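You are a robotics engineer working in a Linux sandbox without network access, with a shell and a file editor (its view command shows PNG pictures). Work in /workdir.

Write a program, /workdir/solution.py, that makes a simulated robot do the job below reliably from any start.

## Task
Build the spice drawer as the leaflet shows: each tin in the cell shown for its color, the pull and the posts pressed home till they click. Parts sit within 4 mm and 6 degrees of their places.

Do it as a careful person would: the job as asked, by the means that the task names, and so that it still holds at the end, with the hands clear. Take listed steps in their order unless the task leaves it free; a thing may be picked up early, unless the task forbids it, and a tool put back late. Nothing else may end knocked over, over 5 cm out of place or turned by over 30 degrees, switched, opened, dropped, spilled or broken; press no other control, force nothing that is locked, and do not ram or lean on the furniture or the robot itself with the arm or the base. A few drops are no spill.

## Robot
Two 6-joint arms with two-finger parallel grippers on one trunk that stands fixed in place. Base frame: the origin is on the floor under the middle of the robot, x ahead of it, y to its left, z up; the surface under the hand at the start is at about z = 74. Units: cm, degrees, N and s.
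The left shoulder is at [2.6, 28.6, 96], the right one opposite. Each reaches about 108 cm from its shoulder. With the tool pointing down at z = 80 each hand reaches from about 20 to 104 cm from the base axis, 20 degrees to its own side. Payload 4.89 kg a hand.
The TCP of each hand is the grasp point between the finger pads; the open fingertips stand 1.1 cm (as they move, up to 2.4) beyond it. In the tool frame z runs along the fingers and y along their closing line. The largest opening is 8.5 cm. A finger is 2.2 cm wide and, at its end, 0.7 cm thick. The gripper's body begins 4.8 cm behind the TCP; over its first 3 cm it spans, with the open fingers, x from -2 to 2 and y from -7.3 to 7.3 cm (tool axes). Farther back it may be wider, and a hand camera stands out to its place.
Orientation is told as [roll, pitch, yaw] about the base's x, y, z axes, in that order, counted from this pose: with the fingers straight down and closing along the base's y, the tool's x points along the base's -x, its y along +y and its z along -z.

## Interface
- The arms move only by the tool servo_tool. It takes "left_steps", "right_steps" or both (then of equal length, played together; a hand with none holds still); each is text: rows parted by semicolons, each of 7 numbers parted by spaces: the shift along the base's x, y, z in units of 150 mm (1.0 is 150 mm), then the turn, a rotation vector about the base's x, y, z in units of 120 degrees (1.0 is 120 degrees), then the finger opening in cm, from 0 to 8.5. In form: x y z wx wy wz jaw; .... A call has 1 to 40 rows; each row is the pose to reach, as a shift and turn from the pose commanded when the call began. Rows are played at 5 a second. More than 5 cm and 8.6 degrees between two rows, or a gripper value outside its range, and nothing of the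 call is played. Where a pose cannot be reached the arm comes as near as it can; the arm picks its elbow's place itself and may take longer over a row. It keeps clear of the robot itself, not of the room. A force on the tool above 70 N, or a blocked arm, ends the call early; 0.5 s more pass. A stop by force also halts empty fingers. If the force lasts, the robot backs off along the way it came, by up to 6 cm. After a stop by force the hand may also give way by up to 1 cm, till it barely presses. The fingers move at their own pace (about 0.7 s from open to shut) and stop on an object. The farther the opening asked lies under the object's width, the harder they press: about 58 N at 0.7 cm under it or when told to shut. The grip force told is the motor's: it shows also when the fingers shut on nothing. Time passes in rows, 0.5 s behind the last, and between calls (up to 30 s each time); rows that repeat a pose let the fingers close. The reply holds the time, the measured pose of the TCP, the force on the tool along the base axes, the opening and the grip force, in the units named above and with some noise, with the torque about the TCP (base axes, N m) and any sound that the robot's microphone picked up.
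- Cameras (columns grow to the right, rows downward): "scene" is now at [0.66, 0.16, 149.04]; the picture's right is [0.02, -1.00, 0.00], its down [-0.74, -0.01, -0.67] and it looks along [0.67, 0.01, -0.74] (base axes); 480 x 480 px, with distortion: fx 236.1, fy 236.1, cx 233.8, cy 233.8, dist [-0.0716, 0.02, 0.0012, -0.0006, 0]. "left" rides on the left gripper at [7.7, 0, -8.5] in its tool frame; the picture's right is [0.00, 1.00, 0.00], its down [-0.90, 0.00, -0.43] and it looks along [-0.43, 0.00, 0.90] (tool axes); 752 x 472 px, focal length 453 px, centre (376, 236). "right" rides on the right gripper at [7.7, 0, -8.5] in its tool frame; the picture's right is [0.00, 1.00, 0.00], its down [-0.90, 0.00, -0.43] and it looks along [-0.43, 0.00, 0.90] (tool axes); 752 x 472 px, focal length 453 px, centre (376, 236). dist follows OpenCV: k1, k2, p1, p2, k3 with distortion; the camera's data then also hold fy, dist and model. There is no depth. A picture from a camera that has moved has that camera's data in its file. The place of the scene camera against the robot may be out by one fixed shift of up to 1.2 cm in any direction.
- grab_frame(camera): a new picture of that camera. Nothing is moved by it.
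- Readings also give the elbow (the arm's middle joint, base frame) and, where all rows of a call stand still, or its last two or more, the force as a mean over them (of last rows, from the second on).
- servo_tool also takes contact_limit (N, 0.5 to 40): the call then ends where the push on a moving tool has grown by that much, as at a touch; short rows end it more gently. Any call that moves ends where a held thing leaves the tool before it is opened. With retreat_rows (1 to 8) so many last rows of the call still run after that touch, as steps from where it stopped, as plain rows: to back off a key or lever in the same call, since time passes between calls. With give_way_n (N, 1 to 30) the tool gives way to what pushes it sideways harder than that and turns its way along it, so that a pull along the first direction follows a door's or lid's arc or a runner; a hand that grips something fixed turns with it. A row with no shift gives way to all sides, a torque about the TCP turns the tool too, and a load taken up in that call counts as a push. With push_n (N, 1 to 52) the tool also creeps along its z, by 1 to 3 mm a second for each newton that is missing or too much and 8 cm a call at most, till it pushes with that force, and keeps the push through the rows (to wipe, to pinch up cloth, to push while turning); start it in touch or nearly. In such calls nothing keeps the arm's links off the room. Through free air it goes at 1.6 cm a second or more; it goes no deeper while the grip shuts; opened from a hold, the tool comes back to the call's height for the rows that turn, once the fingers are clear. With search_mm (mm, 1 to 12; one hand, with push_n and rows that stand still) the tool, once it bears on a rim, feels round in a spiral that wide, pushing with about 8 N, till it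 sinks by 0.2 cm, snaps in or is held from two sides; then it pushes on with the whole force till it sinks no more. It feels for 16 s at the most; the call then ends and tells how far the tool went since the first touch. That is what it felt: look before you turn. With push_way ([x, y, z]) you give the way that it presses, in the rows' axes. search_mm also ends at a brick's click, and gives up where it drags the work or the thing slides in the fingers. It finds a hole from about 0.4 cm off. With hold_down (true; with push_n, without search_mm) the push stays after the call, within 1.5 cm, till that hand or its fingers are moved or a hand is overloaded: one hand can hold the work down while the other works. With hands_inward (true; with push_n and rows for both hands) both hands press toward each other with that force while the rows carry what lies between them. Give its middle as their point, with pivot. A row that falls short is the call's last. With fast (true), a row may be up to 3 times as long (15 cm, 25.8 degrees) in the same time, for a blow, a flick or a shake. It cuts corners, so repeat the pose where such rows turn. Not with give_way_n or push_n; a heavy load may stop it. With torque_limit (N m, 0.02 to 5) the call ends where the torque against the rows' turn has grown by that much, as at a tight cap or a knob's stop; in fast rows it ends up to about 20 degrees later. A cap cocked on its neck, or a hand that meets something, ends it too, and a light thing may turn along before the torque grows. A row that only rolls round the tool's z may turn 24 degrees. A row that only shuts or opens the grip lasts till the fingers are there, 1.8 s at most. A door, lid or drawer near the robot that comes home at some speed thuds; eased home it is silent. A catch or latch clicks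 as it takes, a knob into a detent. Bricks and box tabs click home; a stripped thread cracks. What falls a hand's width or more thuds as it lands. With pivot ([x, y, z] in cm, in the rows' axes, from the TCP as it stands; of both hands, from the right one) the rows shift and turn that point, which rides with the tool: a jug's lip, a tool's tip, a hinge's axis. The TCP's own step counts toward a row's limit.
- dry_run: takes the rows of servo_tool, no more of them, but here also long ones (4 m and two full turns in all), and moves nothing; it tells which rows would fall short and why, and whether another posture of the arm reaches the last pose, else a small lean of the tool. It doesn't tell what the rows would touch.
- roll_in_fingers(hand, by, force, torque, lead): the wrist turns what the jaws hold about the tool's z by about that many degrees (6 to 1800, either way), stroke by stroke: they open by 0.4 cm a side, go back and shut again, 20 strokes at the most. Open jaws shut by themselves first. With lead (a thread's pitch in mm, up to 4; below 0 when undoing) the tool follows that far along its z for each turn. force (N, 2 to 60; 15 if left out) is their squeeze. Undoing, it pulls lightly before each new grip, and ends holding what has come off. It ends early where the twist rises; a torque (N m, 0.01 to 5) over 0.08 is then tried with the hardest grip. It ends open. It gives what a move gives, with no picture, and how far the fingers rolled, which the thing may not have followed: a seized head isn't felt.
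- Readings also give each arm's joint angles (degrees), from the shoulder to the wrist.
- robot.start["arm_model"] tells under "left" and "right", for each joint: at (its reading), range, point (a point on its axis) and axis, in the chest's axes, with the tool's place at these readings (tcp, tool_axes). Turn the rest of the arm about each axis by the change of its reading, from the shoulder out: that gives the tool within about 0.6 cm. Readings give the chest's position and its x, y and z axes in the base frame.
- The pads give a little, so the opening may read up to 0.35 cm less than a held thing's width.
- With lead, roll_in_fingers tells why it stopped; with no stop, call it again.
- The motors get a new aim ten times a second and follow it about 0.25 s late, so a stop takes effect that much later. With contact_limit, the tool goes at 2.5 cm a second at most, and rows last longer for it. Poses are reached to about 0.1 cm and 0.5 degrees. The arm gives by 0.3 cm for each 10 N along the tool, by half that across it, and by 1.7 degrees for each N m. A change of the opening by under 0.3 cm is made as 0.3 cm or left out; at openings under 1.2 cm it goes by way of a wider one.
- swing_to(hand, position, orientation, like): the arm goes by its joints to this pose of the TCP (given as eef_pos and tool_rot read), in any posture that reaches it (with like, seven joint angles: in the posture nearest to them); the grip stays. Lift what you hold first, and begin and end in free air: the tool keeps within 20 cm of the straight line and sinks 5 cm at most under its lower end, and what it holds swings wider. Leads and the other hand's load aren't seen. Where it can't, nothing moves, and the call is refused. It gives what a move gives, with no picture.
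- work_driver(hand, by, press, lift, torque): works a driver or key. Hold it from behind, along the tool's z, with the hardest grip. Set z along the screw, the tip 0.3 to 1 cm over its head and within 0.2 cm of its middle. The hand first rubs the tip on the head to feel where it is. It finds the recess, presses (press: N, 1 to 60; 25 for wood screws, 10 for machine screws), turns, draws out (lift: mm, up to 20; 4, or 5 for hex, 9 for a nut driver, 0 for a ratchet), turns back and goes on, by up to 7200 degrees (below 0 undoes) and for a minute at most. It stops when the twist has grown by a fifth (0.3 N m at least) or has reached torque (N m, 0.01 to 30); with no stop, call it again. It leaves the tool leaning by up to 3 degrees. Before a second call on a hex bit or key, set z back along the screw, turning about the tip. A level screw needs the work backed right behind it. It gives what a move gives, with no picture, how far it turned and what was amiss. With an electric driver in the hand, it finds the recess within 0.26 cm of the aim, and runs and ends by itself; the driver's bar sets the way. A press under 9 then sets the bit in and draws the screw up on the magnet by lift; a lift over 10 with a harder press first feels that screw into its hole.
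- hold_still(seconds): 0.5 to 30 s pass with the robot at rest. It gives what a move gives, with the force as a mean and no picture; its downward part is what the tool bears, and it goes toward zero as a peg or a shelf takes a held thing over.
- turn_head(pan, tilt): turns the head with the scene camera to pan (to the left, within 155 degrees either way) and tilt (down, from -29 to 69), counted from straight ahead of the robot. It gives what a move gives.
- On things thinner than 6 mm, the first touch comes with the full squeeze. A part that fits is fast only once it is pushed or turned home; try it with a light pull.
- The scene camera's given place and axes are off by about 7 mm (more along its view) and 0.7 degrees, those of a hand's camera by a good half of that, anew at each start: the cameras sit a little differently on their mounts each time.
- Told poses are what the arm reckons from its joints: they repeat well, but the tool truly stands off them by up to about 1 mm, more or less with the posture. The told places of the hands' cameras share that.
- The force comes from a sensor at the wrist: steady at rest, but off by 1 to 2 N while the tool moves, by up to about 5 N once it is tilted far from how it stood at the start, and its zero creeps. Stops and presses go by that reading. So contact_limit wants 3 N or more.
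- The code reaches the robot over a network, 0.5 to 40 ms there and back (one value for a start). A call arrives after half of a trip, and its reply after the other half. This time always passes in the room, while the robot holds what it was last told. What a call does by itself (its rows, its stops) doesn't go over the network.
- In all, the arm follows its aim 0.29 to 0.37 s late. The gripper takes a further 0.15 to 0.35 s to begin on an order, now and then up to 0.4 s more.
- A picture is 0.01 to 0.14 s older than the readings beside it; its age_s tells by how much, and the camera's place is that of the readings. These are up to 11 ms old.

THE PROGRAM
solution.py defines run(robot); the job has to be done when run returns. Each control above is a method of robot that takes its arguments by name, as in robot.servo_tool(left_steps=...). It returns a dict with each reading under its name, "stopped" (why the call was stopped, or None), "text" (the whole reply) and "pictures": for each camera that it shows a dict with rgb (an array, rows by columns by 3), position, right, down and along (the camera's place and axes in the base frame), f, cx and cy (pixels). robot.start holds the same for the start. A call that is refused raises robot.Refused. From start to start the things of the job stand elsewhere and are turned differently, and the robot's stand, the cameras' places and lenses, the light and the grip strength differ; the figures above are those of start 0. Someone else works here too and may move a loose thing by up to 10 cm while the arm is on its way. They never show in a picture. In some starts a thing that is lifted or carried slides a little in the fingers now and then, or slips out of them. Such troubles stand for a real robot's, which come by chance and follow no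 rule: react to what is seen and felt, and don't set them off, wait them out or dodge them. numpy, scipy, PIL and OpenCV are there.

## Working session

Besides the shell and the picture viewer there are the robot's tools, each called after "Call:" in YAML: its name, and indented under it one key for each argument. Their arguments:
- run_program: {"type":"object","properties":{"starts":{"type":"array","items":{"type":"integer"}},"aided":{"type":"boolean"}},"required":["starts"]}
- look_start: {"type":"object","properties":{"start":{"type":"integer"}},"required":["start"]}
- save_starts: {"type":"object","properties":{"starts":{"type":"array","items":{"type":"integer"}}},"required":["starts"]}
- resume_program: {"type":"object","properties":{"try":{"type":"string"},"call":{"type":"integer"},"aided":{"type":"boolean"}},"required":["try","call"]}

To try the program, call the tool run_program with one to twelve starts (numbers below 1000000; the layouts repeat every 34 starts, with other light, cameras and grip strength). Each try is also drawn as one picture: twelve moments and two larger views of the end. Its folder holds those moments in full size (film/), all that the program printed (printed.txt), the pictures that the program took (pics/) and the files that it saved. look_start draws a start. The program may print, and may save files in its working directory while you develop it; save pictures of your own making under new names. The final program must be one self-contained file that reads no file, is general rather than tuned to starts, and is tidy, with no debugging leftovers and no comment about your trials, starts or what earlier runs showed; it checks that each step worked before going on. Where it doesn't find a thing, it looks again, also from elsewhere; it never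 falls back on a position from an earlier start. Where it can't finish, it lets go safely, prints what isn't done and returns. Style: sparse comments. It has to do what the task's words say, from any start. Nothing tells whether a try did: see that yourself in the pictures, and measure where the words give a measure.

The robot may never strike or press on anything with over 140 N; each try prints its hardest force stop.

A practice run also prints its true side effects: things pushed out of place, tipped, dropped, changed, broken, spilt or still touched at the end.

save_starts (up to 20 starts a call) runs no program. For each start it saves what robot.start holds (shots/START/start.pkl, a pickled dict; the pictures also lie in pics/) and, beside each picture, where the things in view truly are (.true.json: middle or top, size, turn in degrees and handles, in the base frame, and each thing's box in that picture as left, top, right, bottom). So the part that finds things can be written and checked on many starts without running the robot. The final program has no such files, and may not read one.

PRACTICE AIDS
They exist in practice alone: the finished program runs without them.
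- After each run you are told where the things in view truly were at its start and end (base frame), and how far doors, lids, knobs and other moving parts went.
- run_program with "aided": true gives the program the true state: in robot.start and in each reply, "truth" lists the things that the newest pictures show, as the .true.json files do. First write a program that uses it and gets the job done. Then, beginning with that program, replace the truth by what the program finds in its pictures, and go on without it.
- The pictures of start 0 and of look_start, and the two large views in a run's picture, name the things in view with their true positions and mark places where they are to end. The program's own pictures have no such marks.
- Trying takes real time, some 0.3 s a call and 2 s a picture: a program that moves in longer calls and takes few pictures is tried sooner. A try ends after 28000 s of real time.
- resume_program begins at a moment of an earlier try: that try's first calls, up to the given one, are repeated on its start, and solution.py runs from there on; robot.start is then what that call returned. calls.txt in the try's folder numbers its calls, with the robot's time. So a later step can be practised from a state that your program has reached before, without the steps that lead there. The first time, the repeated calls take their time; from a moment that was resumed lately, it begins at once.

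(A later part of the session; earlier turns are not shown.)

View /workdir/tmp/v.png

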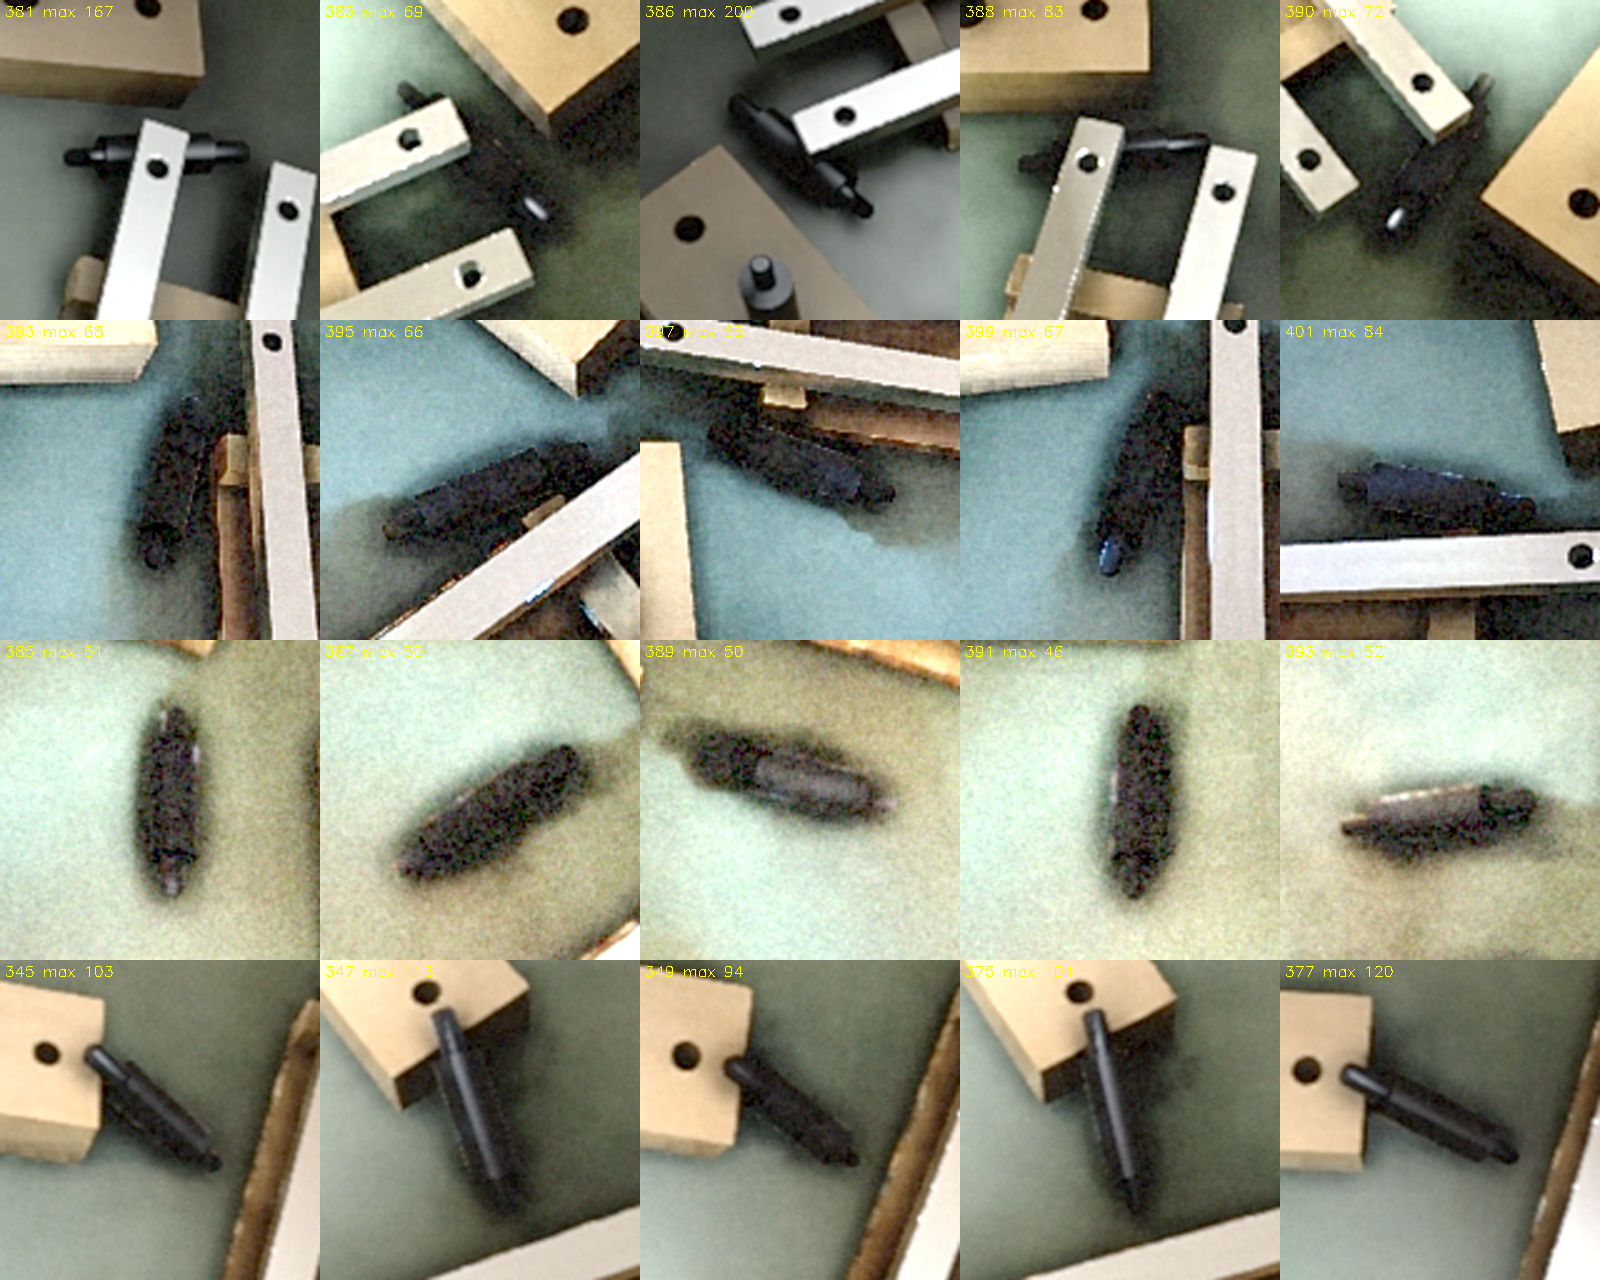

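```bash
cd /workdir; sed -n 1,250p src/30_vision.py
```

```text
# ---------------------------------------------------------------- cameras

MOUNT = pose((7.69, 0, -8.47), 90, 0, -25.5)


def camera_pose(picture):
    u, _, v = np.linalg.svd(np.array([picture["right"], picture["down"], picture["along"]]).T)
    T = pose(picture["position"])
    T[:3, :3] = u @ v
    return T


def find_table(picture):
    """The pose of the green table top in a picture of the scene camera."""
    log = np.log(cv2.GaussianBlur(picture["rgb"].astype(np.float32), (0, 0), 1.0) + 6)
    green, blue = (tint - np.median(tint) for tint in (log @ np.float32([-0.8, 1, -0.2]), log[..., 2] - log[..., 1]))
    green = np.clip(green, -0.02, 0.12) * (cv2.blur(blue, (5, 5)) < 0.1)
    grid = np.stack(np.broadcast_arrays(np.arange(20.0, 150)[:, None], np.arange(-110.0, 110), TABLE_Z), -1)
    k1, k2, p1, p2, k3 = picture["dist"]
    best = (-np.inf, None)
    for yaw in range(-80, 81):
        seen = apply(inv(camera_pose(picture)) @ pose(yaw=yaw), grid)
        x, y = np.moveaxis(seen[..., :2] / np.maximum(seen[..., 2:], 1), -1, 0)
        r2 = x * x + y * y
        gain = 1 + k1 * r2 + k2 * r2 ** 2 + k3 * r2 ** 3
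        u = (x * gain + 2 * p1 * x * y + p2 * (r2 + 2 * x * x)) * picture["f"] + picture["cx"] - 0.5
        v = (y * gain + p1 * (r2 + 2 * y * y) + 2 * p2 * x * y) * picture["fy"] + picture["cy"] - 0.5
        flat = cv2.remap(green, u.astype(np.float32), v.astype(np.float32), cv2.INTER_LINEAR)
        inner, top, outer = (cv2.boxFilter(flat, -1, (121 + d, 71 + d), normalize=False, borderType=cv2.BORDER_CONSTANT)
                             for d in (-12, 0, 12))
        score = 4.25 * top - 2 * inner - 2 * outer
        if score.max() > best[0]:
            best = score.max(), pose(yaw=yaw) @ pose(grid[np.unravel_index(score.argmax(), score.shape)])
    return best[1]


class Camera:
    """A hand's camera: the bias of its told pose against the tool's, and a correction (shift, turn, focal length in %)."""

    def __init__(self, start, name):
        model = start["arm_model"][name]
        hand = pose(np.add(start["chest position"], model["tcp"]))
        hand[:3, :3] = Rotation.from_matrix(np.transpose(model["tool_axes"])).as_matrix()
        self.name, self.error, self.tone = name, np.zeros(7), None
        told, eye = camera_pose(start["pictures"][name]), hand @ MOUNT
        self.bias_turn, self.bias_shift = eye[:3, :3] @ told[:3, :3].T, eye[:3, 3] - told[:3, 3]

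    def hand(self, picture):
        eye = shifted(camera_pose(picture), self.bias_shift)
        eye[:3, :3] = self.bias_turn @ eye[:3, :3]
        return eye @ inv(MOUNT)


def finger_blocks(jaw):
    tip, half = fingertip(jaw), jaw / 2
    return [block((-x, x), (s * (half + a), s * (half + b)), (tip - c, tip - d)) for s in (1, -1)
            for x, a, b, c, d in ((1.3, -0.1, 1.1, 2.0, -0.2), (1.3, -0.1, 1.8, 4.5, 0.8), (1.7, 0.0, 4.5, 7.5, 3.0))]


class View:
    """A picture of a hand's camera."""

    def __init__(self, picture, camera, jaw):
        self.camera, self.fingers = camera, finger_blocks(jaw)
        self.hand = camera.hand(picture)
        self.image = cv2.GaussianBlur(picture["rgb"].astype(np.float32), (0, 0), 0.8)
        self.told_focal, self.centre = picture["f"], np.array([picture["cx"], picture["cy"]]) - 0.5
        self.size = np.array(self.image.shape[1::-1])
        self.tone = camera.tone

    @property
    def eye(self):
        return self.hand @ MOUNT @ twist(self.camera.error)

    @property
    def focal(self):
        return self.told_focal * (1 + self.camera.error[6] / 100)

    def project(self, points):
        seen = apply(inv(self.eye), points)
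        return seen[..., :2] / np.maximum(seen[..., 2:], 0.5) * self.focal + self.centre

    def at(self, pixels, image=None):
        grid = pixels.astype(np.float32).reshape(len(pixels), -1, 2)
        values = cv2.remap(self.image if image is None else image, grid, None, cv2.INTER_LINEAR)
        return values.reshape(pixels.shape[:-1] + values.shape[2:])

    def mask(self):
        """1 where the fingers leave the picture free."""
        free = np.pad(np.ones(self.size[::-1] - 12, np.float32), 6)
        for solid in self.fingers:
            corners = solid[:3] + (solid[3:6] + 0.2) * list(itertools.product((1, -1), repeat=3))
            cv2.fillConvexPoly(free, cv2.convexHull(self.project(apply(self.hand, corners)).astype(np.int32)), 0)
        return free

    def shows(self, points, around=()):
        pixels = self.project(points)
        seen = np.all((pixels > 5) & (pixels < self.size - 6), axis=1)
        seen[seen] = ~Solids([(self.hand, self.fingers), *around]).hides(self.eye[:3, 3], points[seen])
        return seen


def pixel_moves(view, T, points, directions):
    """How far a part's points move along these picture directions with its pose and the camera's correction."""
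    relative = inv(view.eye) @ T
    seen = apply(relative, points)
    radial = np.sum(directions * seen[:, :2], axis=1) / seen[:, 2]
    push = np.c_[directions, -radial] * view.focal / seen[:, 2:]
    local = push @ relative[:3, :3]
    return np.c_[local, np.radians(np.cross(points, local)), -push, -np.radians(np.cross(seen, push)), radial * view.focal / 100]


class Edges:
    """A shape's visible edges in a view: how they move with its pose, and the contrast found across them."""

    def __init__(self, view, shape, T, around, reach=np.zeros(6)):
        edges = shape.outline(apply(inv(T), view.eye[:3, 3]))
        ends = view.project(apply(T, edges))
        keep = np.linalg.norm(ends[:, 1] - ends[:, 0], axis=1) > 2
        keep[keep] = view.shows(apply(T, edges[keep].mean(1)), [(T, shape.solids), *around])
        self.points, ends = edges[keep].mean(1), ends[keep]
        along = ends[:, 1] - ends[:, 0]
        normal = along[:, ::-1] * (-1, 1) / np.linalg.norm(along, axis=1, keepdims=True)
        self.moves = pixel_moves(view, T, self.points, normal)[:, :6]
        self.span = int(min(90, 7 + (np.abs(self.moves) @ reach).max(initial=0)))
        self.offsets = np.arange(-self.span, self.span + 0.1, 0.5)
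        self.slope = self.strength = np.zeros((0, len(self.offsets)), np.float32)
        self.pixels = view.project(apply(T, self.points))
        if len(ends):
            spots = ends[:, None, 0] + along[:, None] * np.linspace(0.12, 0.88, 7)[:, None]
            across = np.arange(-self.span - 1, self.span + 1.1, 0.5)[:, None]
            pixels = spots[:, :, None] + normal[:, None, None] * across
            colours = view.at(np.clip(pixels, 0, view.size - 1)).mean(1)
            self.slope = np.linalg.norm(colours[:, 4:] - colours[:, :-4], axis=2)
            sharp = np.maximum(self.slope - cv2.blur(self.slope, (17, 1)), 0)
            self.strength = sharp ** 2 / (sharp ** 2 + (1.5 + 0.03 * colours[:, 2:-2].mean(2)) ** 2)

    def peaks(self, within):
        """The offset of the nearest strong edge, and how much it counts."""
        slope = self.slope
        top = (slope[:, 1:-1] >= slope[:, :-2]) & (slope[:, 1:-1] > slope[:, 2:])
        worth = top * self.strength[:, 1:-1] * slope[:, 1:-1] ** 0.5 * np.exp(-(self.offsets[1:-1] / within) ** 2)
        rows, k = np.arange(len(slope)), worth.argmax(1) + 1
        a, b, c = slope[rows, k - 1], slope[rows, k], slope[rows, k + 1]
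        offset = self.offsets[k] + 0.25 * np.clip((a - c) / np.minimum(a - 2 * b + c, -1e-6), -1, 1)
        return offset, self.strength[rows, k] * top[rows, k - 1] * (np.abs(offset) < 2 * within)

    def match(self):
        offset, weight = self.peaks(1.2)
        return weight * np.exp(-(offset / 1.2) ** 2)


def best_shift(sets, reach, start):
    """The change of pose within reach that lays the most edges on contrast, by a beam search.

    The edges were taken with the change start already made.
    """
    span = max(e.span for e in sets)
    strength = np.concatenate([np.pad(e.strength, ((0, 0), (2 * (span - e.span) + 1,) * 2)) for e in sets])
    moves = np.concatenate([e.moves for e in sets])
    scaled = moves * reach
    weights = np.sum(scaled @ np.linalg.inv(scaled.T @ scaled + 10 * np.eye(6)) * scaled, axis=1)
    weights = np.clip(weights / max(weights.mean(), 1e-9), 0.5, 5)
    thin = slice(None, None, len(moves) // 500 + 1)
    strength, moves, weights = strength[thin], moves[thin], weights[thin]
    gain, half, cells = (weights @ moves ** 4 / weights.sum()) ** 0.25, reach.copy(), np.zeros((1, 6))
    while True:
        k = np.argmax(half * gain)
        done = half[k] * gain[k] < 0.5
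        if not done:
            half[k] /= 2
            cells = np.r_[cells - half[k] * np.eye(6)[k], cells + half[k] * np.eye(6)[k]]
        if done or len(cells) > 2000:
            width = 2 * int(1.2 * np.linalg.norm(half * gain)) + 1
            wide = cv2.blur(cv2.dilate(strength, np.ones((1, width), np.uint8)), (width, 1))
            wide[:, [0, -1]] = 0
            index = np.clip(2 * ((cells - start) @ moves.T + span) + 1.5, 0, wide.shape[1] - 1).astype(int)
            score = wide[np.arange(len(moves)), index] @ weights
            score *= 1 - 0.04 * np.sum((cells / np.maximum(reach, 1e-6)) ** 2, axis=1)
            cells = cells[np.argsort(-score)[:1000]]
        if done:
            return cells[0]


def solve(moves, offsets, weights, mean, spread, scale):
    """Robust least squares with a prior; gives the step and its covariance."""
    step, prior = np.zeros(len(mean)), 1 / np.maximum(spread, 1e-6) ** 2
    for width in (3 * scale, 2 * scale, scale, scale):
        w = weights / (1 + ((offsets - moves @ step) / width) ** 2) / 0.6 ** 2
        covariance = np.linalg.inv((moves.T * w) @ moves + np.diag(prior))
        step = covariance @ ((moves.T * w) @ offsets + prior * mean)
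    return step, covariance


class Fit:
    """A shape's pose in some views, searched within reach (shifts and turns in its own frame) of a guess."""

    def __init__(self, shape, guess, views, reach, around=(), spread=None):
        reach = np.array(reach, float)
        spread = reach if spread is None else np.array(spread, float)
        self.pose, self.quality, self.seen, self.doubt = guess, 0.0, 0, spread
        self.match, total = np.zeros(0), np.zeros(6)
        for _ in range(2):
            sets = [Edges(v, shape, guess @ twist(total), around, reach + np.abs(total)) for v in views]
            views = [v for v, e in zip(views, sets) if len(e.points)]
            if sum(len(e.points) for e in sets) < 6:
                return
            total = best_shift(sets, reach, total)
        for within in (2.5, 1.8, 1.4, 0):
            self.pose = guess @ twist(total)
            sets = [Edges(v, shape, self.pose, around) for v in views]
            if within:
                offsets, weights = np.concatenate([e.peaks(within) for e in sets], axis=1)
                step, covariance = solve(np.concatenate([e.moves for e in sets]), offsets, weights, -total, spread, within / 3)
                total = total + step
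        self.match = np.concatenate([e.match() for e in sets])
        self.seen, self.quality = len(self.match), self.match.sum() / max(len(self.match), 1)
        self.doubt = np.sqrt(np.diag(covariance))


def calibrate(camera, box, views, around):
    """Corrects the camera from views of the box out of several directions; gives the box's pose and the views used."""
    spread = np.array([3, 3, 0.012, 0.03, 0.03, 5, 0.4, 0.4, 0.8, 0.5, 0.5, 0.5, 0.6])
    level = box
    for reach in ((2.0, 2.0, 2.4, 0.8, 0.8, 3), (0.6, 0.6, 0.4, 0.2, 0.2, 1)):
        fits = [(v, Fit(BOX, box, [v], reach, around)) for v in views]
        found = [(v, Edges(v, BOX, f.pose, around)) for v, f in fits if f.seen > 100 and f.quality > 0.55]
        for _ in range(3 if found else 0):
            rows = []
            for view, edges in found:
                off = edges.pixels - view.project(apply(box, edges.points))
                for axis in np.eye(2):
                    moves = pixel_moves(view, box, edges.points, np.tile(axis, (len(off), 1)))
                    rows.append(np.c_[moves, off @ axis, np.full(len(off), 0.1)])
            rows = np.concatenate(rows)
            mean = -np.r_[untwist(inv(level) @ box), camera.error]
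            step = solve(rows[:, :13], rows[:, 13], rows[:, 14], mean, spread, 2.0)[0]
            box, camera.error = box @ twist(step), camera.error + step[6:]
    return BOX.standing(box), [v for v, _ in found]


# ---------------------------------------------------------------- finding things

# Mean and spread of log(R / G), log(B / G) and log(G), counted from the table's colour.
COLOURS = {"red": ((1.4, 0.0, -0.4), (0.4, 0.16, 0.8)), "yellow": ((0.48, -1.12, 0.65), (0.13, 0.3, 0.6)),
           "blue": ((-0.34, 0.68, 0.0), (0.18, 0.24, 0.8)), "green": ((-0.35, -0.55, 0.1), (0.16, 0.22, 0.8)),
           "metal": ((0.23, 0.08, 1.0), (0.09, 0.09, 0.7)), "black": ((0.17, 0.18, -1.7), (0.25, 0.25, 0.6)),
           "wood": ((0.34, -0.17, 0.75), (0.12, 0.12, 0.6)), "walnut": ((0.63, -0.22, -0.55), (0.15, 0.15, 0.7)),
           "cherry": ((0.57, -0.4, 0.0), (0.13, 0.15, 0.65)), "white": ((0.21, 0.06, 0.75), (0.08, 0.09, 0.6)),
           "gold": ((0.56, -1.2, -0.15), (0.14, 0.28, 0.7))}
```

```bash
cd /workdir; cat src/20_parts.py; cat dev/data.py; cat dev/ed.py; ls runs | tail -30; cat dev/trace.py
```

```text
# ---------------------------------------------------------------- shapes of the parts

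def loop(points):
    return list(zip(points, points[1:] + points[:1]))


def rectangle(x, y, z=0.0):
    return loop([(x[0], y[0], z), (x[1], y[0], z), (x[1], y[1], z), (x[0], y[1], z)])


def ring(radius, z=0.0, at=(0, 0)):
    n = int(8 + 6 * radius)
    turns, radius = np.arange(n) * 2 * np.pi / n, radius / np.cos(np.pi / n) ** 0.75
    return loop([(at[0] + radius * np.cos(a), at[1] + radius * np.sin(a), z) for a in turns])


def plate(outline, half, swap=False):
    """The edges of an outline (x, z) drawn out along y, or along x with swap."""
    faces = [[(s * half, u, z) if swap else (u, s * half, z) for u, z in outline] for s in (1, -1)]
    return loop(faces[0]) + loop(faces[1]) + list(zip(*faces))


def notches(places, z, depth):
    way = np.sign(depth)
    cut = [(0.55, 0), (0.35, 0.4 * way), (0.35, depth)]
    return [(x + s * u, z + v) for x in places for s in (-1, 1) for u, v in cut[::-s]]


class Shape:
    """Solids to keep clear of and edges to look for; top is the top's height over the table at the start."""

    def __init__(self, name, top, solids, edges, colour, period=180):
        self.name, self.top, self.solids, self.colour, self.period = name, top, solids, colour, period
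        pieces = []
        for a, b in np.array(edges, float):
            steps = np.linspace(a, b, int(np.linalg.norm(b - a) / 0.9) + 2)
            pieces += zip(steps, steps[1:])
        self.edges = np.array(pieces)
        self.points = self.outline((50, 0, 0))[:, 0]
        rows = np.array(solids)
        self.low, self.high = (rows[:, :3] - rows[:, 3:6]).min(0), (rows[:, :3] + rows[:, 3:6]).max(0)
        self.bounds = block(*zip(self.low, self.high)) if period else rod(self.high[0], (self.low[2], 0))
        self.middle, size = (self.low + self.high) / 2, self.high - self.low
        self.reverse = pose(yaw=180) if period == 360 else pose((0, 0, self.low[2]), roll=180)
        self.lever = np.hypot(np.roll(size, 1), np.roll(size, 2)) / 2

    def standing(self, T):
        return pose((*T[:2, 3], TABLE_Z + self.top), angles(T)[0])

    def outline(self, eye):
        """The edges with the sides of the rods, as seen from a point in the part's frame."""
        out = [self.edges]
        for x, y, z, radius, _, half, is_rod in self.solids:
            away = np.hypot(eye[0] - x, eye[1] - y)
            if is_rod and away > 1.2 * radius:
                for a in np.arctan2(eye[1] - y, eye[0] - x) + np.array([1, -1]) * np.arccos(radius / away):
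                    steps = np.linspace((0, 0, -half), (0, 0, half), int(2 * half / 0.6) + 2)
                    steps += (x + radius * np.cos(a), y + radius * np.sin(a), z)
                    out.append(np.stack([steps[:-1], steps[1:]], 1))
        return np.concatenate(out)


COLUMNS, ROWS = (-6.6, 0.0, 6.6), (-3.3, 3.3)
HOLES = [(x, y) for y in (-10.4, 10.4) for x in (-11.0, 11.0)]
PULL_CHANNEL = 0.69


def box_shape():
    def wall(half, across, places):
        slots = [(p + s * 0.34, across + d) for p in places for s, d in ((-1, 0), (-1, 0.5), (1, 0.5), (1, 0))]
        return [(-half, across)] + slots

    side, end = wall(12.9, 9.6, COLUMNS), wall(9.6, 12.9, ROWS)
    inner = side + [(v, -u) for u, v in end]
    inner += [(-x, -y) for x, y in inner]
    edges = rectangle((-14.5, 14.5), (-11.2, 11.2)) + loop([(x, y, 0) for x, y in inner])
    edges += [((x, y, 0), (x, y, -3.5)) for x, y in inner if (abs(x) == 12.9) != (abs(y) == 9.6)]
    solids = [block((-14.5, 14.5), (-11.2, 11.2), (-6.2, -5.4))]
    for s in (1, -1):
        solids += [block((-14.5, 14.5), (9.6 * s, 11.2 * s), (-6.2, 0)), block((12.9 * s, 14.5 * s), (-11.2, 11.2), (-6.2, 0)),
                   block((-14, 14), (11.2 * s, 11.5 * s), (-6.2, -2.3)), block((-15.5, -15.0), (6.2 * s, 7.8 * s), (-4.9, -0.9))]
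        edges += rectangle((-15.5, -15.0), (6.2 * s, 7.8 * s), -0.9)
    for hole in HOLES:
        edges += ring(0.43, 0, hole)
    return Shape("box", 6.2, solids, edges, "wood", 360)


def divider_shape(name, half, colour, above=(), below=()):
    outline = ([(-half, -5.0), (-half, 0)] + notches(above, 0, -2.7) + [(half, 0), (half, -5.0), (half - 0.2, -5.4)]
               + notches(below, -5.4, 2.7)[::-1] + [(0.2 - half, -5.4)])
    solids = []
    for places, z in ((above, (-2.7, 0)), (below, (-5.4, -2.7))):
        ends = [-half] + [x + s * 0.45 for x in places for s in (-1, 1)] + [half]
        solids += [block(ends[k:k + 2], (-0.3, 0.3), z) for k in range(0, len(ends), 2)]
    return Shape(name, 6.0, solids + [block((-half, half), (-0.3, 0.3), (-2.8, -2.6))], plate(outline, 0.3), colour)


def front_shape():
    outline = [(-12.5, -12), (-12.5, 0), (-4.6, 0), (-4.6, -0.3), (4.6, -0.3), (4.6, 0), (12.5, 0), (12.5, -12)]
    slots = [((x + u, 0.9, -11.5), (x + u, 0.9, -6.6)) for x in (-7, 7) for u in (-0.375, 0.375)]
    solids = [block((-12.5, 12.5), (-0.9, 0.9), (-12, -0.3))]
    solids += [block((4.6 * s, 12.5 * s), (-0.9, 0.9), (-0.5, 0)) for s in (1, -1)]
    return Shape("front", 12.6, solids, plate(outline, 0.9) + slots, "white", 360)


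def pull_shape():
    legs = [(-1.9, -1.65, -1.0), (-0.51, -0.26, -1.85), (1.65, 1.9, -1.85)]
    outline = [p for a, b, z in legs for p in ((a, -0.25), (a, z), (b, z), (b, -0.25))][1:-1] + [(1.9, 0), (-1.9, 0)]
    solids = [block((-4.5, 4.5), (-1.9, 1.9), (-0.25, 0))] + [block((-4.5, 4.5), (a, b), (z, 0)) for a, b, z in legs]
    return Shape("pull", 1.85, solids, plate(outline, 4.5, swap=True), "gold", 360)


TABLE = Shape("table", 0, [block((-35, 35), (-60, 60), (-4, 0))], rectangle((-35, 35), (-60, 60)), None)
BOX, FRONT, PULL = box_shape(), front_shape(), pull_shape()
LONG = divider_shape("long divider", 13.35, "walnut", above=COLUMNS)
SHORT = divider_shape("short divider", 10.05, "cherry", below=ROWS)
TINS = {colour: Shape(colour + " tin", 7.8, [rod(2.8, (-7.8, 0))], ring(2.8) + ring(2.8, -1.2) + ring(2.55, -7.8), colour, 0)
        for colour in ("blue", "yellow", "green", "red")}
POST = Shape("post", 7.2, [rod(0.3, (-1.2, 0)), rod(0.7, (-4.8, -1.2)), rod(0.39, (-6.2, -4.8))],
             ring(0.18) + ring(0.7, -1.2) + ring(0.7, -4.8), "black", 0)
POST_RACK = Shape("post rack", 2.4, [block((-8, 8), (-2.4, 2.4), (-2.4, 0))], rectangle((-8, 8), (-2.4, 2.4)), "wood")
RAIL = Shape("rail", 2.6, [block((-12.5, 12.5), (-0.7, 0.7), (-1, 0))],
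             plate([(-12.5, -1), (-12.5, 0), (12.5, 0), (12.5, -1)], 0.7) + ring(0.35, 0, (11, 0)) + ring(0.35, 0, (-11, 0)),
             "metal")


def rest_shape(shape, x, y, height):
    """The rest that a part stands in, in the part's frame: a thin base with a comb across each end."""
    floor = -shape.top
    return [block((-x, x), (-y, y), (floor, floor + 0.6))] + [block((s * (x - 1.9), s * x), (-y, y), (floor, floor + height))
                                                              for s in (1, -1)]


RESTS = {LONG: rest_shape(LONG, 9.7, 2.2, 2.4), SHORT: rest_shape(SHORT, 7.5, 2.2, 2.4),
         FRONT: rest_shape(FRONT, 10, 2.9, 2.6), RAIL: rest_shape(RAIL, 7.7, 2.0, 2.0)}


def on_sheet(u, v):
    """A point of the leaflet, which leans back by 30 degrees, from the middle of its lower edge."""
    return v * 0.5, -u, v * 0.866


def sheet_shape(*outlines):
    edges = [edge for points in outlines for edge in loop([on_sheet(*p) for p in points])]
    return Shape("leaflet", 0.5, [block((5, 6), (0, 1), (0, 1))], edges, "white")


PLAN_OUTLINE = [(14.5, 1.45), (14.5, 7.7), (6.5, 7.7), (6.5, 8.0), (6.05, 8.0), (6.05, 5.8), (5.6, 5.8), (5.6, 3.35),
                (6.05, 3.35), (6.05, 1.15), (6.5, 1.15), (6.5, 1.45)]
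PLAN, LEAFLET = sheet_shape(PLAN_OUTLINE), sheet_shape(PLAN_OUTLINE, [(-21.07, 0), (21.07, 0), (21.07, 29.7), (-21.07, 29.7)])
CELLS = [(x, y) for x in (-9.9, -3.3, 3.3, 9.9) for y in (-6.6, 0.0, 6.6)]
import json,glob,pickle,cv2,numpy as np,sys,os
sys.path.insert(0,'/workdir/dev')
from truth import truth
def pic(f):
    j=json.load(open(f[:-4]+'.json'));j['rgb']=cv2.imread(f)[...,::-1].copy();j['file']=f;return j
def files(d):
    fs=[f for f in sorted(glob.glob(d+'/pics/*.png')) if not os.path.basename(f).startswith('000')]
    L=json.load(open(d+'/log.json'));return list(zip(L['log'],fs)),np.array(L['table'])
sys.path.insert(0,'/workdir')
import types
def load():
    m=types.ModuleType('S');exec(compile(''.join(open(f).read()+'\n' for f in sorted(glob.glob('/workdir/src/*.py'))),'src','exec'),m.__dict__);return m
S=load()
np.set_printoptions(precision=3,suppress=True,linewidth=200)
def num(d): return int(d.rstrip('/').split('start')[-1])
def views(d):
    st=pickle.load(open(f'/workdir/shots/{num(d)}/start.pkl','rb'));cams={h:S.Camera(st,h) for h in ('left','right')}
    fs,table=files(d);out=[]
    for t,f in fs:
        v=S.View(pic(f),cams['left' if 'left' in f else 'right'],8.5);v.tag=t;v.file=f;v.tone=S.table_tone(v,table);out.append(v)
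    return out,cams,table
def true_things(n):
    out=[];names={'salt':'blue','curry':'yellow','basil':'green','paprika':'red'};posts=[]
    for t in truth(n):
        c=np.array(t['centre']);w=t['yaw'];k=t['name']
        mk=lambda sh,dw=0:S.pose((*c[:2],74+sh.top),w+dw)
        if 'box' in k: out.append((S.BOX,mk(S.BOX)@S.pose((.5,0,0))))
        elif 'long' in k: out.append((S.LONG,mk(S.LONG)))
        elif 'short' in k: out.append((S.SHORT,mk(S.SHORT)))
        elif 'front' in k: out.append((S.FRONT,mk(S.FRONT,-90)))
        elif 'pull' in k: out.append((S.PULL,mk(S.PULL,-90)))
        elif 'tin' in k: sh=S.TINS[names[k.split()[0]]];out.append((sh,mk(sh)))
        elif 'gallery' in k: out.append((S.RAIL,mk(S.RAIL)))
        elif 'post' in k: posts.append(mk(S.POST))
    P=max(posts,key=lambda T:T[1,3])
    out+=[(S.POST,P@S.pose((4.2*i,0,0))) for i in range(4)]+[(S.POST_RACK,P@S.pose((6.3,0,-4.8)))]
    return out
def overlay(v,items,around=(),sc=2,g=0.6):
    im=cv2.resize(pic(v.file)['rgb'][...,::-1],None,fx=sc,fy=sc,interpolation=cv2.INTER_CUBIC);im=(255*(im/255.)**g).astype(np.uint8)
    for sh,T in items:
        e=S.Edges(v,sh,T,[(U,s.solids) for s,U in items if U is not T]+list(around))
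        for p,m in zip(e.pixels,e.match()):
            cv2.circle(im,tuple(np.round(((p+.5)*sc-.5)*16).astype(int)),16,(0,255,0) if m>.4 else (0,0,255),-1,cv2.LINE_AA,4)
    return np.ascontiguousarray(im[::-1,::-1])
def calviews(d):
    V,cams,table=views(d)
    for h,e in pickle.load(open(f'/workdir/tmp/cal{num(d)}.pkl','rb')).items(): cams[h].error=e
    return V,cams,table
import copy
class Lazy(S.View):
    def __getattr__(s,k):
        if k!='image': raise AttributeError(k)
        s.image=cv2.GaussianBlur(cv2.imread(s.file)[...,::-1].astype(np.float32),(0,0),0.8);return s.image
def runviews(d):
    st=pickle.load(open(f'/workdir/shots/{num(d)%34}/start.pkl','rb')) if not os.path.exists(d+'/mounts.pkl') else None
    fs=[f for f in sorted(glob.glob(d+'/pics/*.png'),key=lambda f:int(os.path.basename(f).split('_')[0])) if not os.path.basename(f).startswith('000') and 'scene' not in f]
    out={}
    for rec,f in zip(pickle.load(open(d+'/views.pkl','rb')),fs):
        n,name,err,fingers=rec[:4]
        if st: cam=S.Camera(st,name)
        else: cam=S.Camera.__new__(S.Camera);cam.name=name;cam.bias_turn,cam.bias_shift=pickle.load(open(d+'/mounts.pkl','rb'))[name];cam.tone=rec[4]
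        cam.error=err;j=json.load(open(f[:-4]+'.json'));j['rgb']=np.zeros((4,4,3));v=Lazy(j,cam,8.5);del v.image;v.size=np.array([752,472]);v.fingers=fingers;v.file=f;v.number='#%d'%n;out[n]=v
    return out
def sub(path, old, new):
    s=open(path).read(); assert s.count(old)==1, (path, s.count(old), old); open(path,'w').write(s.replace(old,new))
def between(path, a, b, new):
    s=open(path).read(); i=s.index(a); j=s.index(b,i) if b else len(s); open(path,'w').write(s[:i]+new+s[j:])
G,P,V,H,A,L,B,J=['/workdir/src/%s.py'%n for n in ('10_geom','20_parts','30_vision','35_hunt','40_arm','50_plan','60_bench','70_job')]
027_start161
027_start163
027_start164
027_start166
027_start168
031_start170
031_start171
031_start172
031_start173
031_start174
031_start175
031_start176
031_start177
031_start178
031_start179
031_start189
031_start223
032_start171
032_start173
032_start175
032_start176
033_start171
033_start175
033_start176
034_start170
034_start172
034_start173
034_start174
034_start175
034_start178
import builtins,time,traceback,pickle
np.set_printoptions(precision=2, suppress=True, linewidth=250)
_log=open('log.txt','w');_n=[0];_views=[];_m={}
def note(*a): builtins.print(*a,file=_log,flush=True)
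def print(*a): note(*a);builtins.print(*a)
def note_view(v):
    v.number='#%d'%(_n[0]+1);_n[0]+=1;_views.append((_n[0],v.camera.name,v.camera.error.copy(),v.fingers,v.tone));_m[v.camera.name]=(v.camera.bias_turn,v.camera.bias_shift);pickle.dump(_m,open('mounts.pkl','wb'));pickle.dump(_views,open('views.pkl','wb'))
def trace(arm, T, options):
    _n[0]+=1
    extra = [l for l in arm.text.split('\n') if not l.startswith(('t:', 'left_', 'right_', 'chest', 'head', 'left joints', 'right joints'))]
    t=[l for l in arm.text.split('\n') if l.startswith('t:')]
    note('    ~%d'%_n[0],t[0] if t else '', arm.name[0], arm.now[:3, 3], angles(arm.now @ DOWN).round(1), 'e',np.round(gap(arm.now,T),2), 'F', arm.force, 'M', arm.torque, 'w', arm.width, options or '', ' | '.join(extra).replace("the force on the tool changed by as much as was asked; the commanded pose now lies on the row's line, as far along as the tool got",'touch'))
```

```bash
cd /workdir; sed -n 250,394p src/30_vision.py; for s in 170 172 173 174 175 178; do echo == $s; grep -E "DROP post|hunt post|found post|TROUBLE.*post|FAILED|pressed on" runs/034_start$s/log.txt | cut -c1-150 | head -24; done; ls runs/034_start170; cat dev/tb.py
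```

```text
           "gold": ((0.56, -1.2, -0.15), (0.14, 0.28, 0.7))}


def tones(rgb):
    log = np.log(rgb + 4)
    return np.stack([log[..., 0] - log[..., 1], log[..., 2] - log[..., 1], log[..., 1]], -1)


def table_tone(view, table):
    spots = apply(table, [(x, y, 0) for x in range(-33, 34, 2) for y in range(-58, 59, 2)])
    found = tones(view.at(view.project(spots[view.shows(spots)])[:, None])[:, 0])
    return np.median(found[found[:, 0] <= np.quantile(found[:, 0], 0.45)], axis=0)


def likeness(view, colour, rgb):
    """How much these pixels of a view look like the colour, with the table's green as the measure of the light."""
    mean, spread = np.array(COLOURS[colour], np.float32)
    return np.exp(-0.25 * np.sum(((tones(rgb) - view.tone - mean) / spread) ** 2, axis=-1))


@lru_cache(maxsize=None)
def top_face(shape):
    """Points on a shape's top face and just beside it."""
    solids = Solids([(np.eye(4), shape.solids)])
    xs, ys = (np.linspace(-h - 0.9, h + 0.9, 2 * int(h / 0.3) + 7) for h in shape.high[:2])
    points = np.array([(x, y, -0.1 if shape is not FRONT else -0.35) for x in xs for y in ys])
    away = solids.distance(points)
    pick = np.random.default_rng(0).permutation
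    return pick(points[away < -0.04])[:40], pick(points[(away > 0.55) & (away < 0.95)])[:50]


def scan(shape, views, area, half, count):
    """The likeliest poses of an upright shape within a rectangle, by the edges and the colour of its top."""
    cell, bins = 0.3, 12
    pad = int(np.linalg.norm(shape.high[:2]) / cell) + 8
    xs, ys = (np.arange(-pad - int(h / cell), pad + int(h / cell) + 1) * cell for h in half)
    plane = raised(area, TABLE_Z + shape.top - area[2, 3])
    grid = apply(plane, np.stack(np.broadcast_arrays(xs[:, None], ys, 0), -1))
    edges, colour = np.zeros((bins, *grid.shape[:2]), np.float32), np.zeros(grid.shape[:2], np.float32)
    hull, weight = np.ones_like(colour), np.full_like(colour, 0.15)
    for view in views:
        pixels = view.project(grid)
        valid = view.at(pixels, view.mask()) > 0.99
        if not valid.any():
            continue
        flat = view.at(pixels, cv2.GaussianBlur(view.image, (0, 0), 1.0))
        like, flat = likeness(view, shape.colour, flat), np.log(flat + 12)
        dx, dy = cv2.Sobel(flat, -1, 0, 1, scale=0.125), cv2.Sobel(flat, -1, 1, 0, scale=0.125)
        xx, xy, yy = (dx * dx).sum(2), (dx * dy).sum(2), (dy * dy).sum(2)
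        size = (xx + yy) / (xx + yy + 0.12 ** 2) * valid
        angle = 0.5 * np.arctan2(2 * xy, xx - yy)
        for k in range(bins):
            edges[k] += size * np.cos(angle - k * np.pi / bins) ** 8
        colour += like * valid
        hull = np.where(valid, np.minimum(hull, like), hull)
        weight += valid
    edges = np.array([cv2.GaussianBlur(e / weight, (0, 0), 0.6) for e in edges])
    colour, hull = colour / weight, hull * (weight > 1)
    rim = shape.edges[np.all(shape.edges[..., 2] > -0.35, axis=1) & (np.abs(np.diff(shape.edges[..., 2])[:, 0]) < 0.01)]
    rim = rim[::len(rim) // 70 + 1]
    along = np.arctan2(*(rim[:, 1] - rim[:, 0]).T[1::-1])
    inside, beside = top_face(shape)

    def total(maps, points, turn):
        index = np.rint(apply(turn, points)[:, :2] / cell).astype(int) + pad
        return sum(m[i:i + len(xs) - 2 * pad, j:j + len(ys) - 2 * pad] for m, (i, j) in zip(maps, index)) / len(points)

    best, yaws = np.full((len(xs) - 2 * pad, len(ys) - 2 * pad), -np.inf, np.float32), 0
    for yaw in np.arange(0, 180 if shape.period else 1, 2.5):
        turn = pose(yaw=yaw)
        facing = np.rint((along + np.radians(yaw + 90)) / np.pi * bins).astype(int) % bins
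        score = (1.5 * total((edges[k] for k in facing), rim.mean(1), turn) + total(itertools.repeat(colour), inside, turn)
                 - total(itertools.repeat(hull), beside, turn))
        best, yaws = np.maximum(best, score), np.where(score > best, yaw, yaws)
    i, j = np.nonzero(best == cv2.dilate(best, np.ones((11, 11), np.uint8)))
    order = np.argsort(-best[i, j])[:count]
    return [(plane @ pose((xs[a + pad], ys[b + pad], 0), yaws[a, b]), best[a, b]) for a, b in zip(i[order], j[order])]


def colour_share(colour, points, views, around):
    """How much these points look like the colour. The best view counts for half, since glare may spoil the others."""
    seen = [(view, points[view.shows(points, around)]) for view in views]
    likes = [likeness(view, colour, view.at(view.project(spots)[:, None])[:, 0]) for view, spots in seen if len(spots)]
    best = max((like.sum() / (len(like) + 3) for like in likes), default=0)
    return (np.concatenate(likes + [np.zeros(3)]).mean() + best) / 2


def which_way(shape, T, views, around):
    """Of a pose and its reverse, the one that the shape's one-sided edges speak for, and how clearly."""
    middles = apply(shape.reverse, shape.edges.mean(1))
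    poses, votes = (T, T @ shape.reverse), [0.0, 0.0]
    for (k, turned), view in itertools.product(enumerate(poses), views):
        edges = Edges(view, shape, turned, around)
        votes[k] += np.sum(edges.match()[cdist(edges.points, middles).min(1) > 0.12] - 0.35)
    return poses[np.argmax(votes)], abs(votes[0] - votes[1])


def pull_reversed(view, T):
    """Whether a close view of the pull's end shows its middle leg on the other side."""
    end = 4.5 * np.sign(apply(inv(T), view.eye[:3, 3])[0])
    spots = apply(T, [[(end, y, z) for z in np.linspace(-1.6, -0.8, 9)] for y in (-0.385, 0.385)])
    leg, other = tones(view.at(view.project(spots)).mean(1))[:, 1]
    note("pull leg", round(other - leg, 2))  #dev
    return other < leg - 0.25


def find(shape, count, views, area, half, others, enough=0.7):
    """Up to count poses of a shape that lie apart from the other things and from each other."""
    around, found = [(t.pose, t.shape.solids) for t in others], []
    for guess, score in scan(shape, views, area, half, 2 * count + 4):
        fit = Fit(shape, guess, views, (0.8, 0.8, 0, 0, 0, 3 * bool(shape.period)), around)
        colour = colour_share(shape.colour, apply(fit.pose, top_face(shape)[0]), views, around)
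        if fit.quality > 0.22 and colour > 0.12 and fit.quality + colour > enough:
            found.append((score + 1.5 * fit.quality + colour, fit.pose))
    poses = []
    for _, T in sorted(found, key=lambda f: -f[0]):
        footing = apply(T, top_face(shape)[0] * (1, 1, 0)) * (1, 1, 0) + (0, 0, TABLE_Z + 1.2)
        taken = [(t.pose, [t.shape.bounds]) for t in others]
        taken += [(P, [block((-x, x), (-y - 1, y + 1), (-shape.top, 0))]) for P in poses for x, y, _ in [shape.high]]
        if len(poses) < count and Solids(taken).distance(footing).min() > 0.2:
            poses.append(T)
    return poses


def find_leaflet(views, table, around):
    guesses = [table @ pose((x, y, LEAFLET.top), yaw) for x in (6, 10, 14, 18) for y in range(-15, 16, 6) for yaw in (-5, 5)]
    fits = [Fit(LEAFLET, T, views, (2.5, 3.5, 0.2, 0, 0, 5), around) for T in guesses]
    best = max(fits, key=lambda f: f.quality * min(f.seen, 100))
    return best.pose if best.quality > 0.4 else None


def read_plan(view, leaflet):
    """The cell of each tin in the leaflet's view from above, or None if that isn't plain."""
    fit = Fit(PLAN, leaflet, [view], (0.6, 0.6, 0.2, 0, 0, 0))
    offsets = list(itertools.product((-1.3, 0, 1.3), repeat=2)) + list(itertools.product((-2.55, 2.55), repeat=2))
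    spots = apply(fit.pose, [[on_sheet(10.52 + 0.274 * (x + u), 4.58 + 0.274 * (y + v)) for u, v in offsets] for x, y in CELLS])
    if fit.quality < 0.6 or not view.shows(spots[:, 4]).all():
        return None
    # Each cell's middle is compared with its own corners, since the light on the sheet is uneven.
    colours = view.at(view.project(spots))
    found = tones(colours[:, :9].mean(1)) - tones(colours[:, 9:].mean(1))
    red, blue, light = (found - np.median(found, axis=0)).T
    signs = {"red": red - np.abs(blue) / 2, "green": -red - np.maximum(blue, 0), "blue": blue, "yellow": light + (red - blue) / 2}
    plan = {colour: CELLS[np.argmax(sign)] for colour, sign in signs.items() if np.ptp(np.sort(sign)[-2:]) > 0.15}
    return plan if len(set(plan.values())) == 4 else None
== 170
DROP post 2 [ 77.97 -31.17  83.01]
TROUBLE the post slipped out of the fingers
hunt post ['#345', '#347', '#349'] q 0.36 off 5.7 [ 82.36 -34.75  75.66] [ 0.85 -0.16 -0.49]
hunt post ['#351', '#353', '#355'] q 0.38 off 23.9 [100.24 -18.83  78.38] [ 0.45 -0.39  0.8 ]
hunt post ['#375', '#377', '#379'] q 0.44 off 0.3 [ 82.25 -34.92  75.58] [0.86 0.18 0.48]
found post [ 82.25 -34.92  75.58] [71.13 61.38  0.  ]
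  pressed on 0 56 0.29
TROUBLE the post is not home
hunt post ['#442', '#444', '#446'] q 0.49 off 0.0 [58.36 12.7  81.89] [-0.02 -0.    1.  ]
hunt post ['#448', '#450', '#452'] q 0.48 off 0.0 [58.37 12.69 81.9 ] [ 0.02 -0.    1.  ]
found post [58.36 12.7  81.89] [-84.16   0.     0.  ]
  pressed on 0 56 0.21
TROUBLE the post is not home
hunt post ['#515', '#517', '#519'] q 0.51 off 0.1 [58.45 12.61 81.9 ] [0.01 0.   1.  ]
hunt post ['#521', '#523', '#525'] q 0.50 off 0.0 [58.44 12.59 81.91] [0.01 0.   1.  ]
found post [58.45 12.61 81.9 ] [-80.89   0.    -0.  ]
  pressed on 0 56 0.25
TROUBLE the post is not home
hunt post ['#591', '#593', '#595'] q 0.51 off 0.2 [58.51 12.67 81.88] [-0.01  0.    1.  ]
hunt post ['#597', '#599', '#601'] q 0.51 off 0.0 [58.5  12.67 81.92] [-0.01  0.01  1.  ]
found post [58.51 12.67 81.88] [-93.93   0.     0.  ]
  pressed on 0 56 0.14
TROUBLE the post is not home
hunt post ['#668', '#670', '#672'] q 0.50 off 0.2 [58.51 12.7  81.9 ] [-0.01 -0.    1.  ]
== 172
DROP post 2 [ 82.13 -30.58  84.04]
TROUBLE the post slipped out of the fingers
hunt post ['#381', '#383', '#386'] q 0.27 off 6.5 [ 79.38 -36.56  76.38] [-0.01 -0.99 -0.11]
hunt post ['#388', '#390', '#393'] q 0.27 off 4.4 [ 83.33 -34.66  77.9 ] [-0.04 -0.03  1.  ]
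hunt post ['#413', '#415', '#417'] q 0.25 off 1.9 [ 83.31 -35.31  76.73] [ 0.46 -0.54  0.7 ]
hunt post ['#419', '#422', '#424'] q 0.31 off 2.6 [ 80.83 -36.14  78.18] [ 0.43 -0.28 -0.86]
hunt post ['#444', '#446', '#448'] q 0.27 off 4.4 [ 83.83 -36.07  75.65] [-0.67  0.15  0.73]
FAILED post the post was not found
== 173
DROP post 4 [ 71.8  -29.63  83.01]
TROUBLE the post slipped out of the fingers
hunt post ['#385', '#387', '#389'] q 0.27 off 2.0 [ 72.17 -31.57  74.85] [ 0.52  0.85 -0.03]
hunt post ['#391', '#393', '#395'] q 0.28 off 12.0 [ 76.39 -42.85  74.99] [ 0.01  1.   -0.07]
hunt post ['#415', '#417', '#419'] q 0.28 off 0.4 [ 75.27 -41.39  78.51] [-0.3  -0.03  0.95]
hunt post ['#421', '#423', '#425'] q 0.33 off 4.8 [ 71.26 -44.11  78.23] [-0.39 -0.06  0.92]
hunt post ['#445', '#447', '#449'] q 0.33 off 1.6 [ 76.76 -40.01  75.17] [-0.01  0.97  0.26]
found post [ 76.76 -40.01  75.17] [ 3.96 74.96  0.  ]
DROP post 1 [ 77.88 -23.75  84.02]
TROUBLE the post slipped out of the fingers
hunt post ['#510', '#512', '#514'] q 0.41 off 16.8 [ 81.92 -24.01  77.96] [0.01 0.01 1.  ]
hunt post ['#516', '#518', '#520'] q 0.40 off 0.1 [ 81.93 -24.09  78.03] [ 0.   -0.01  1.  ]
hunt post ['#522', '#524', '#526'] q 0.45 off 0.0 [ 81.92 -24.08  78.08] [-0.   -0.01  1.  ]
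found post [ 81.92 -24.08  78.1 ] [-166.27    0.      0.  ]
hunt post ['#528', '#530', '#532'] q 0.35 off 16.4 [ 77.   -40.08  74.62] [ 0.99 -0.01 -0.11]
hunt post ['#534', '#536', '#538'] q 0.27 off 1.1 [ 75.88 -40.19  77.34] [ 0.13  0.05 -0.99]
hunt post ['#558', '#560', '#562'] q 0.33 off 0.1 [ 75.62 -41.14  75.75] [ 0.93 -0.36 -0.03]
hunt post ['#564', '#566', '#568'] q 0.38 off 0.2 [ 75.62 -41.33  75.42] [0.93 0.37 0.07]
found post [ 75.62 -41.33  75.42] [86.21 90.    0.  ]
TROUBLE the fingers missed the post
hunt post ['#595', '#597', '#599'] q 0.25 off 9.2 [ 73.43 -32.39  75.27] [ 0.47 -0.66  0.58]
hunt post ['#601', '#603', '#605'] q 0.25 off 0.0 [ 73.38 -32.39  75.26] [ 0.48 -0.69  0.54]
hunt post ['#625', '#627', '#629'] q 0.27 off 20.9 [ 71.99 -32.2   74.58] [0.   1.   0.04]
hunt post ['#631', '#633', '#635'] q 0.28 off 0.2 [ 72.17 -32.19  74.73] [ 0.33 -0.94 -0.01]
== 174
DROP post 2 [ 79.35 -32.19  82.97]
TROUBLE the post slipped out of the fingers
hunt post ['#443', '#445', '#447'] q 0.60 off 4.5 [ 83.87 -32.28  79.5 ] [ 0.01 -0.01  1.  ]
found post [ 83.87 -32.28  79.5 ] [-143.2    0.     0. ]
== 175
DROP post 5 [ 67.5  -26.38  83.05]
TROUBLE the post slipped out of the fingers
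hunt post ['#383', '#385', '#387'] q 0.71 off 3.4 [ 67.83 -29.76  74.85] [ 0.15 -0.99  0.01]
found post [ 67.83 -29.76  74.7 ] [150.14  90.     0.  ]
DROP post 4 [ 68.34 -25.7   83.  ]
TROUBLE the post slipped out of the fingers
hunt post ['#450', '#452', '#454'] q 0.67 off 3.0 [ 66.84 -28.35  74.87] [-0.   -1.    0.01]
found post [ 66.84 -28.35  74.7 ] [171.44  90.     0.  ]
DROP post 1 [ 80.01 -24.25  84.09]
TROUBLE the post slipped out of the fingers
hunt post ['#516', '#518', '#521'] q 0.56 off 6.7 [ 86.84 -23.59  74.83] [0.   1.   0.02]
found post [ 86.84 -23.59  74.7 ] [-177.44   90.      0.  ]
== 178
DROP post 3 [ 76.28 -29.05  83.  ]
TROUBLE the post slipped out of the fingers
hunt post ['#393', '#395', '#397'] q 0.29 off 4.9 [ 77.99 -33.58  74.6 ] [ 0.   -1.    0.04]
hunt post ['#399', '#401', '#403'] q 0.27 off 0.0 [ 77.99 -33.55  74.53] [-1.    0.    0.07]
hunt post ['#422', '#424', '#426'] q 0.26 off 2.7 [123.27  23.88  74.58] [1.   0.   0.07]
hunt post ['#428', '#430', '#432'] q 0.28 off 15.5 [123.39  39.35  74.39] [ 1.   -0.01 -0.09]
hunt post ['#452', '#454', '#457'] q 0.29 off 3.4 [123.04  26.64  74.25] [-1.    0.    0.01]
FAILED post the post was not found
bench.pkl
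calls.txt
film
film.png
log.txt
mounts.pkl
pics
printed.txt
solution.py
states.pkl
views.pkl
_run = run
def run(robot):
    try: _run(robot)
    except Exception:
        note(traceback.format_exc()); raise
_dumps = []
def _state(job):
    return dict(table=job.table, leaflet=job.leaflet, plan=job.plan, things=[(t.shape.name, t.pose, t.home, t.at_home, t.seat) for t in job.things],
                arms=[a.now for a in job.arms], busy=job.busy and job.busy.name, survey=[v.number for v in job.views], n=_n[0])
def _dump(kind, job, **k):
    _dumps.append(dict(kind=kind, **_state(job), **k)); pickle.dump(_dumps, open('states.pkl', 'wb'))
_choose, _hunt = Job.choose, Job.hunt
def choose(self, shape, seat):
    _dump('choose', self, shape=shape.name, seat=seat); return _choose(self, shape, seat)
def hunt(self, part):
    _dump('hunt', self, part=self.things.index(part)); return _hunt(self, part)
Job.choose, Job.hunt = choose, hunt
```

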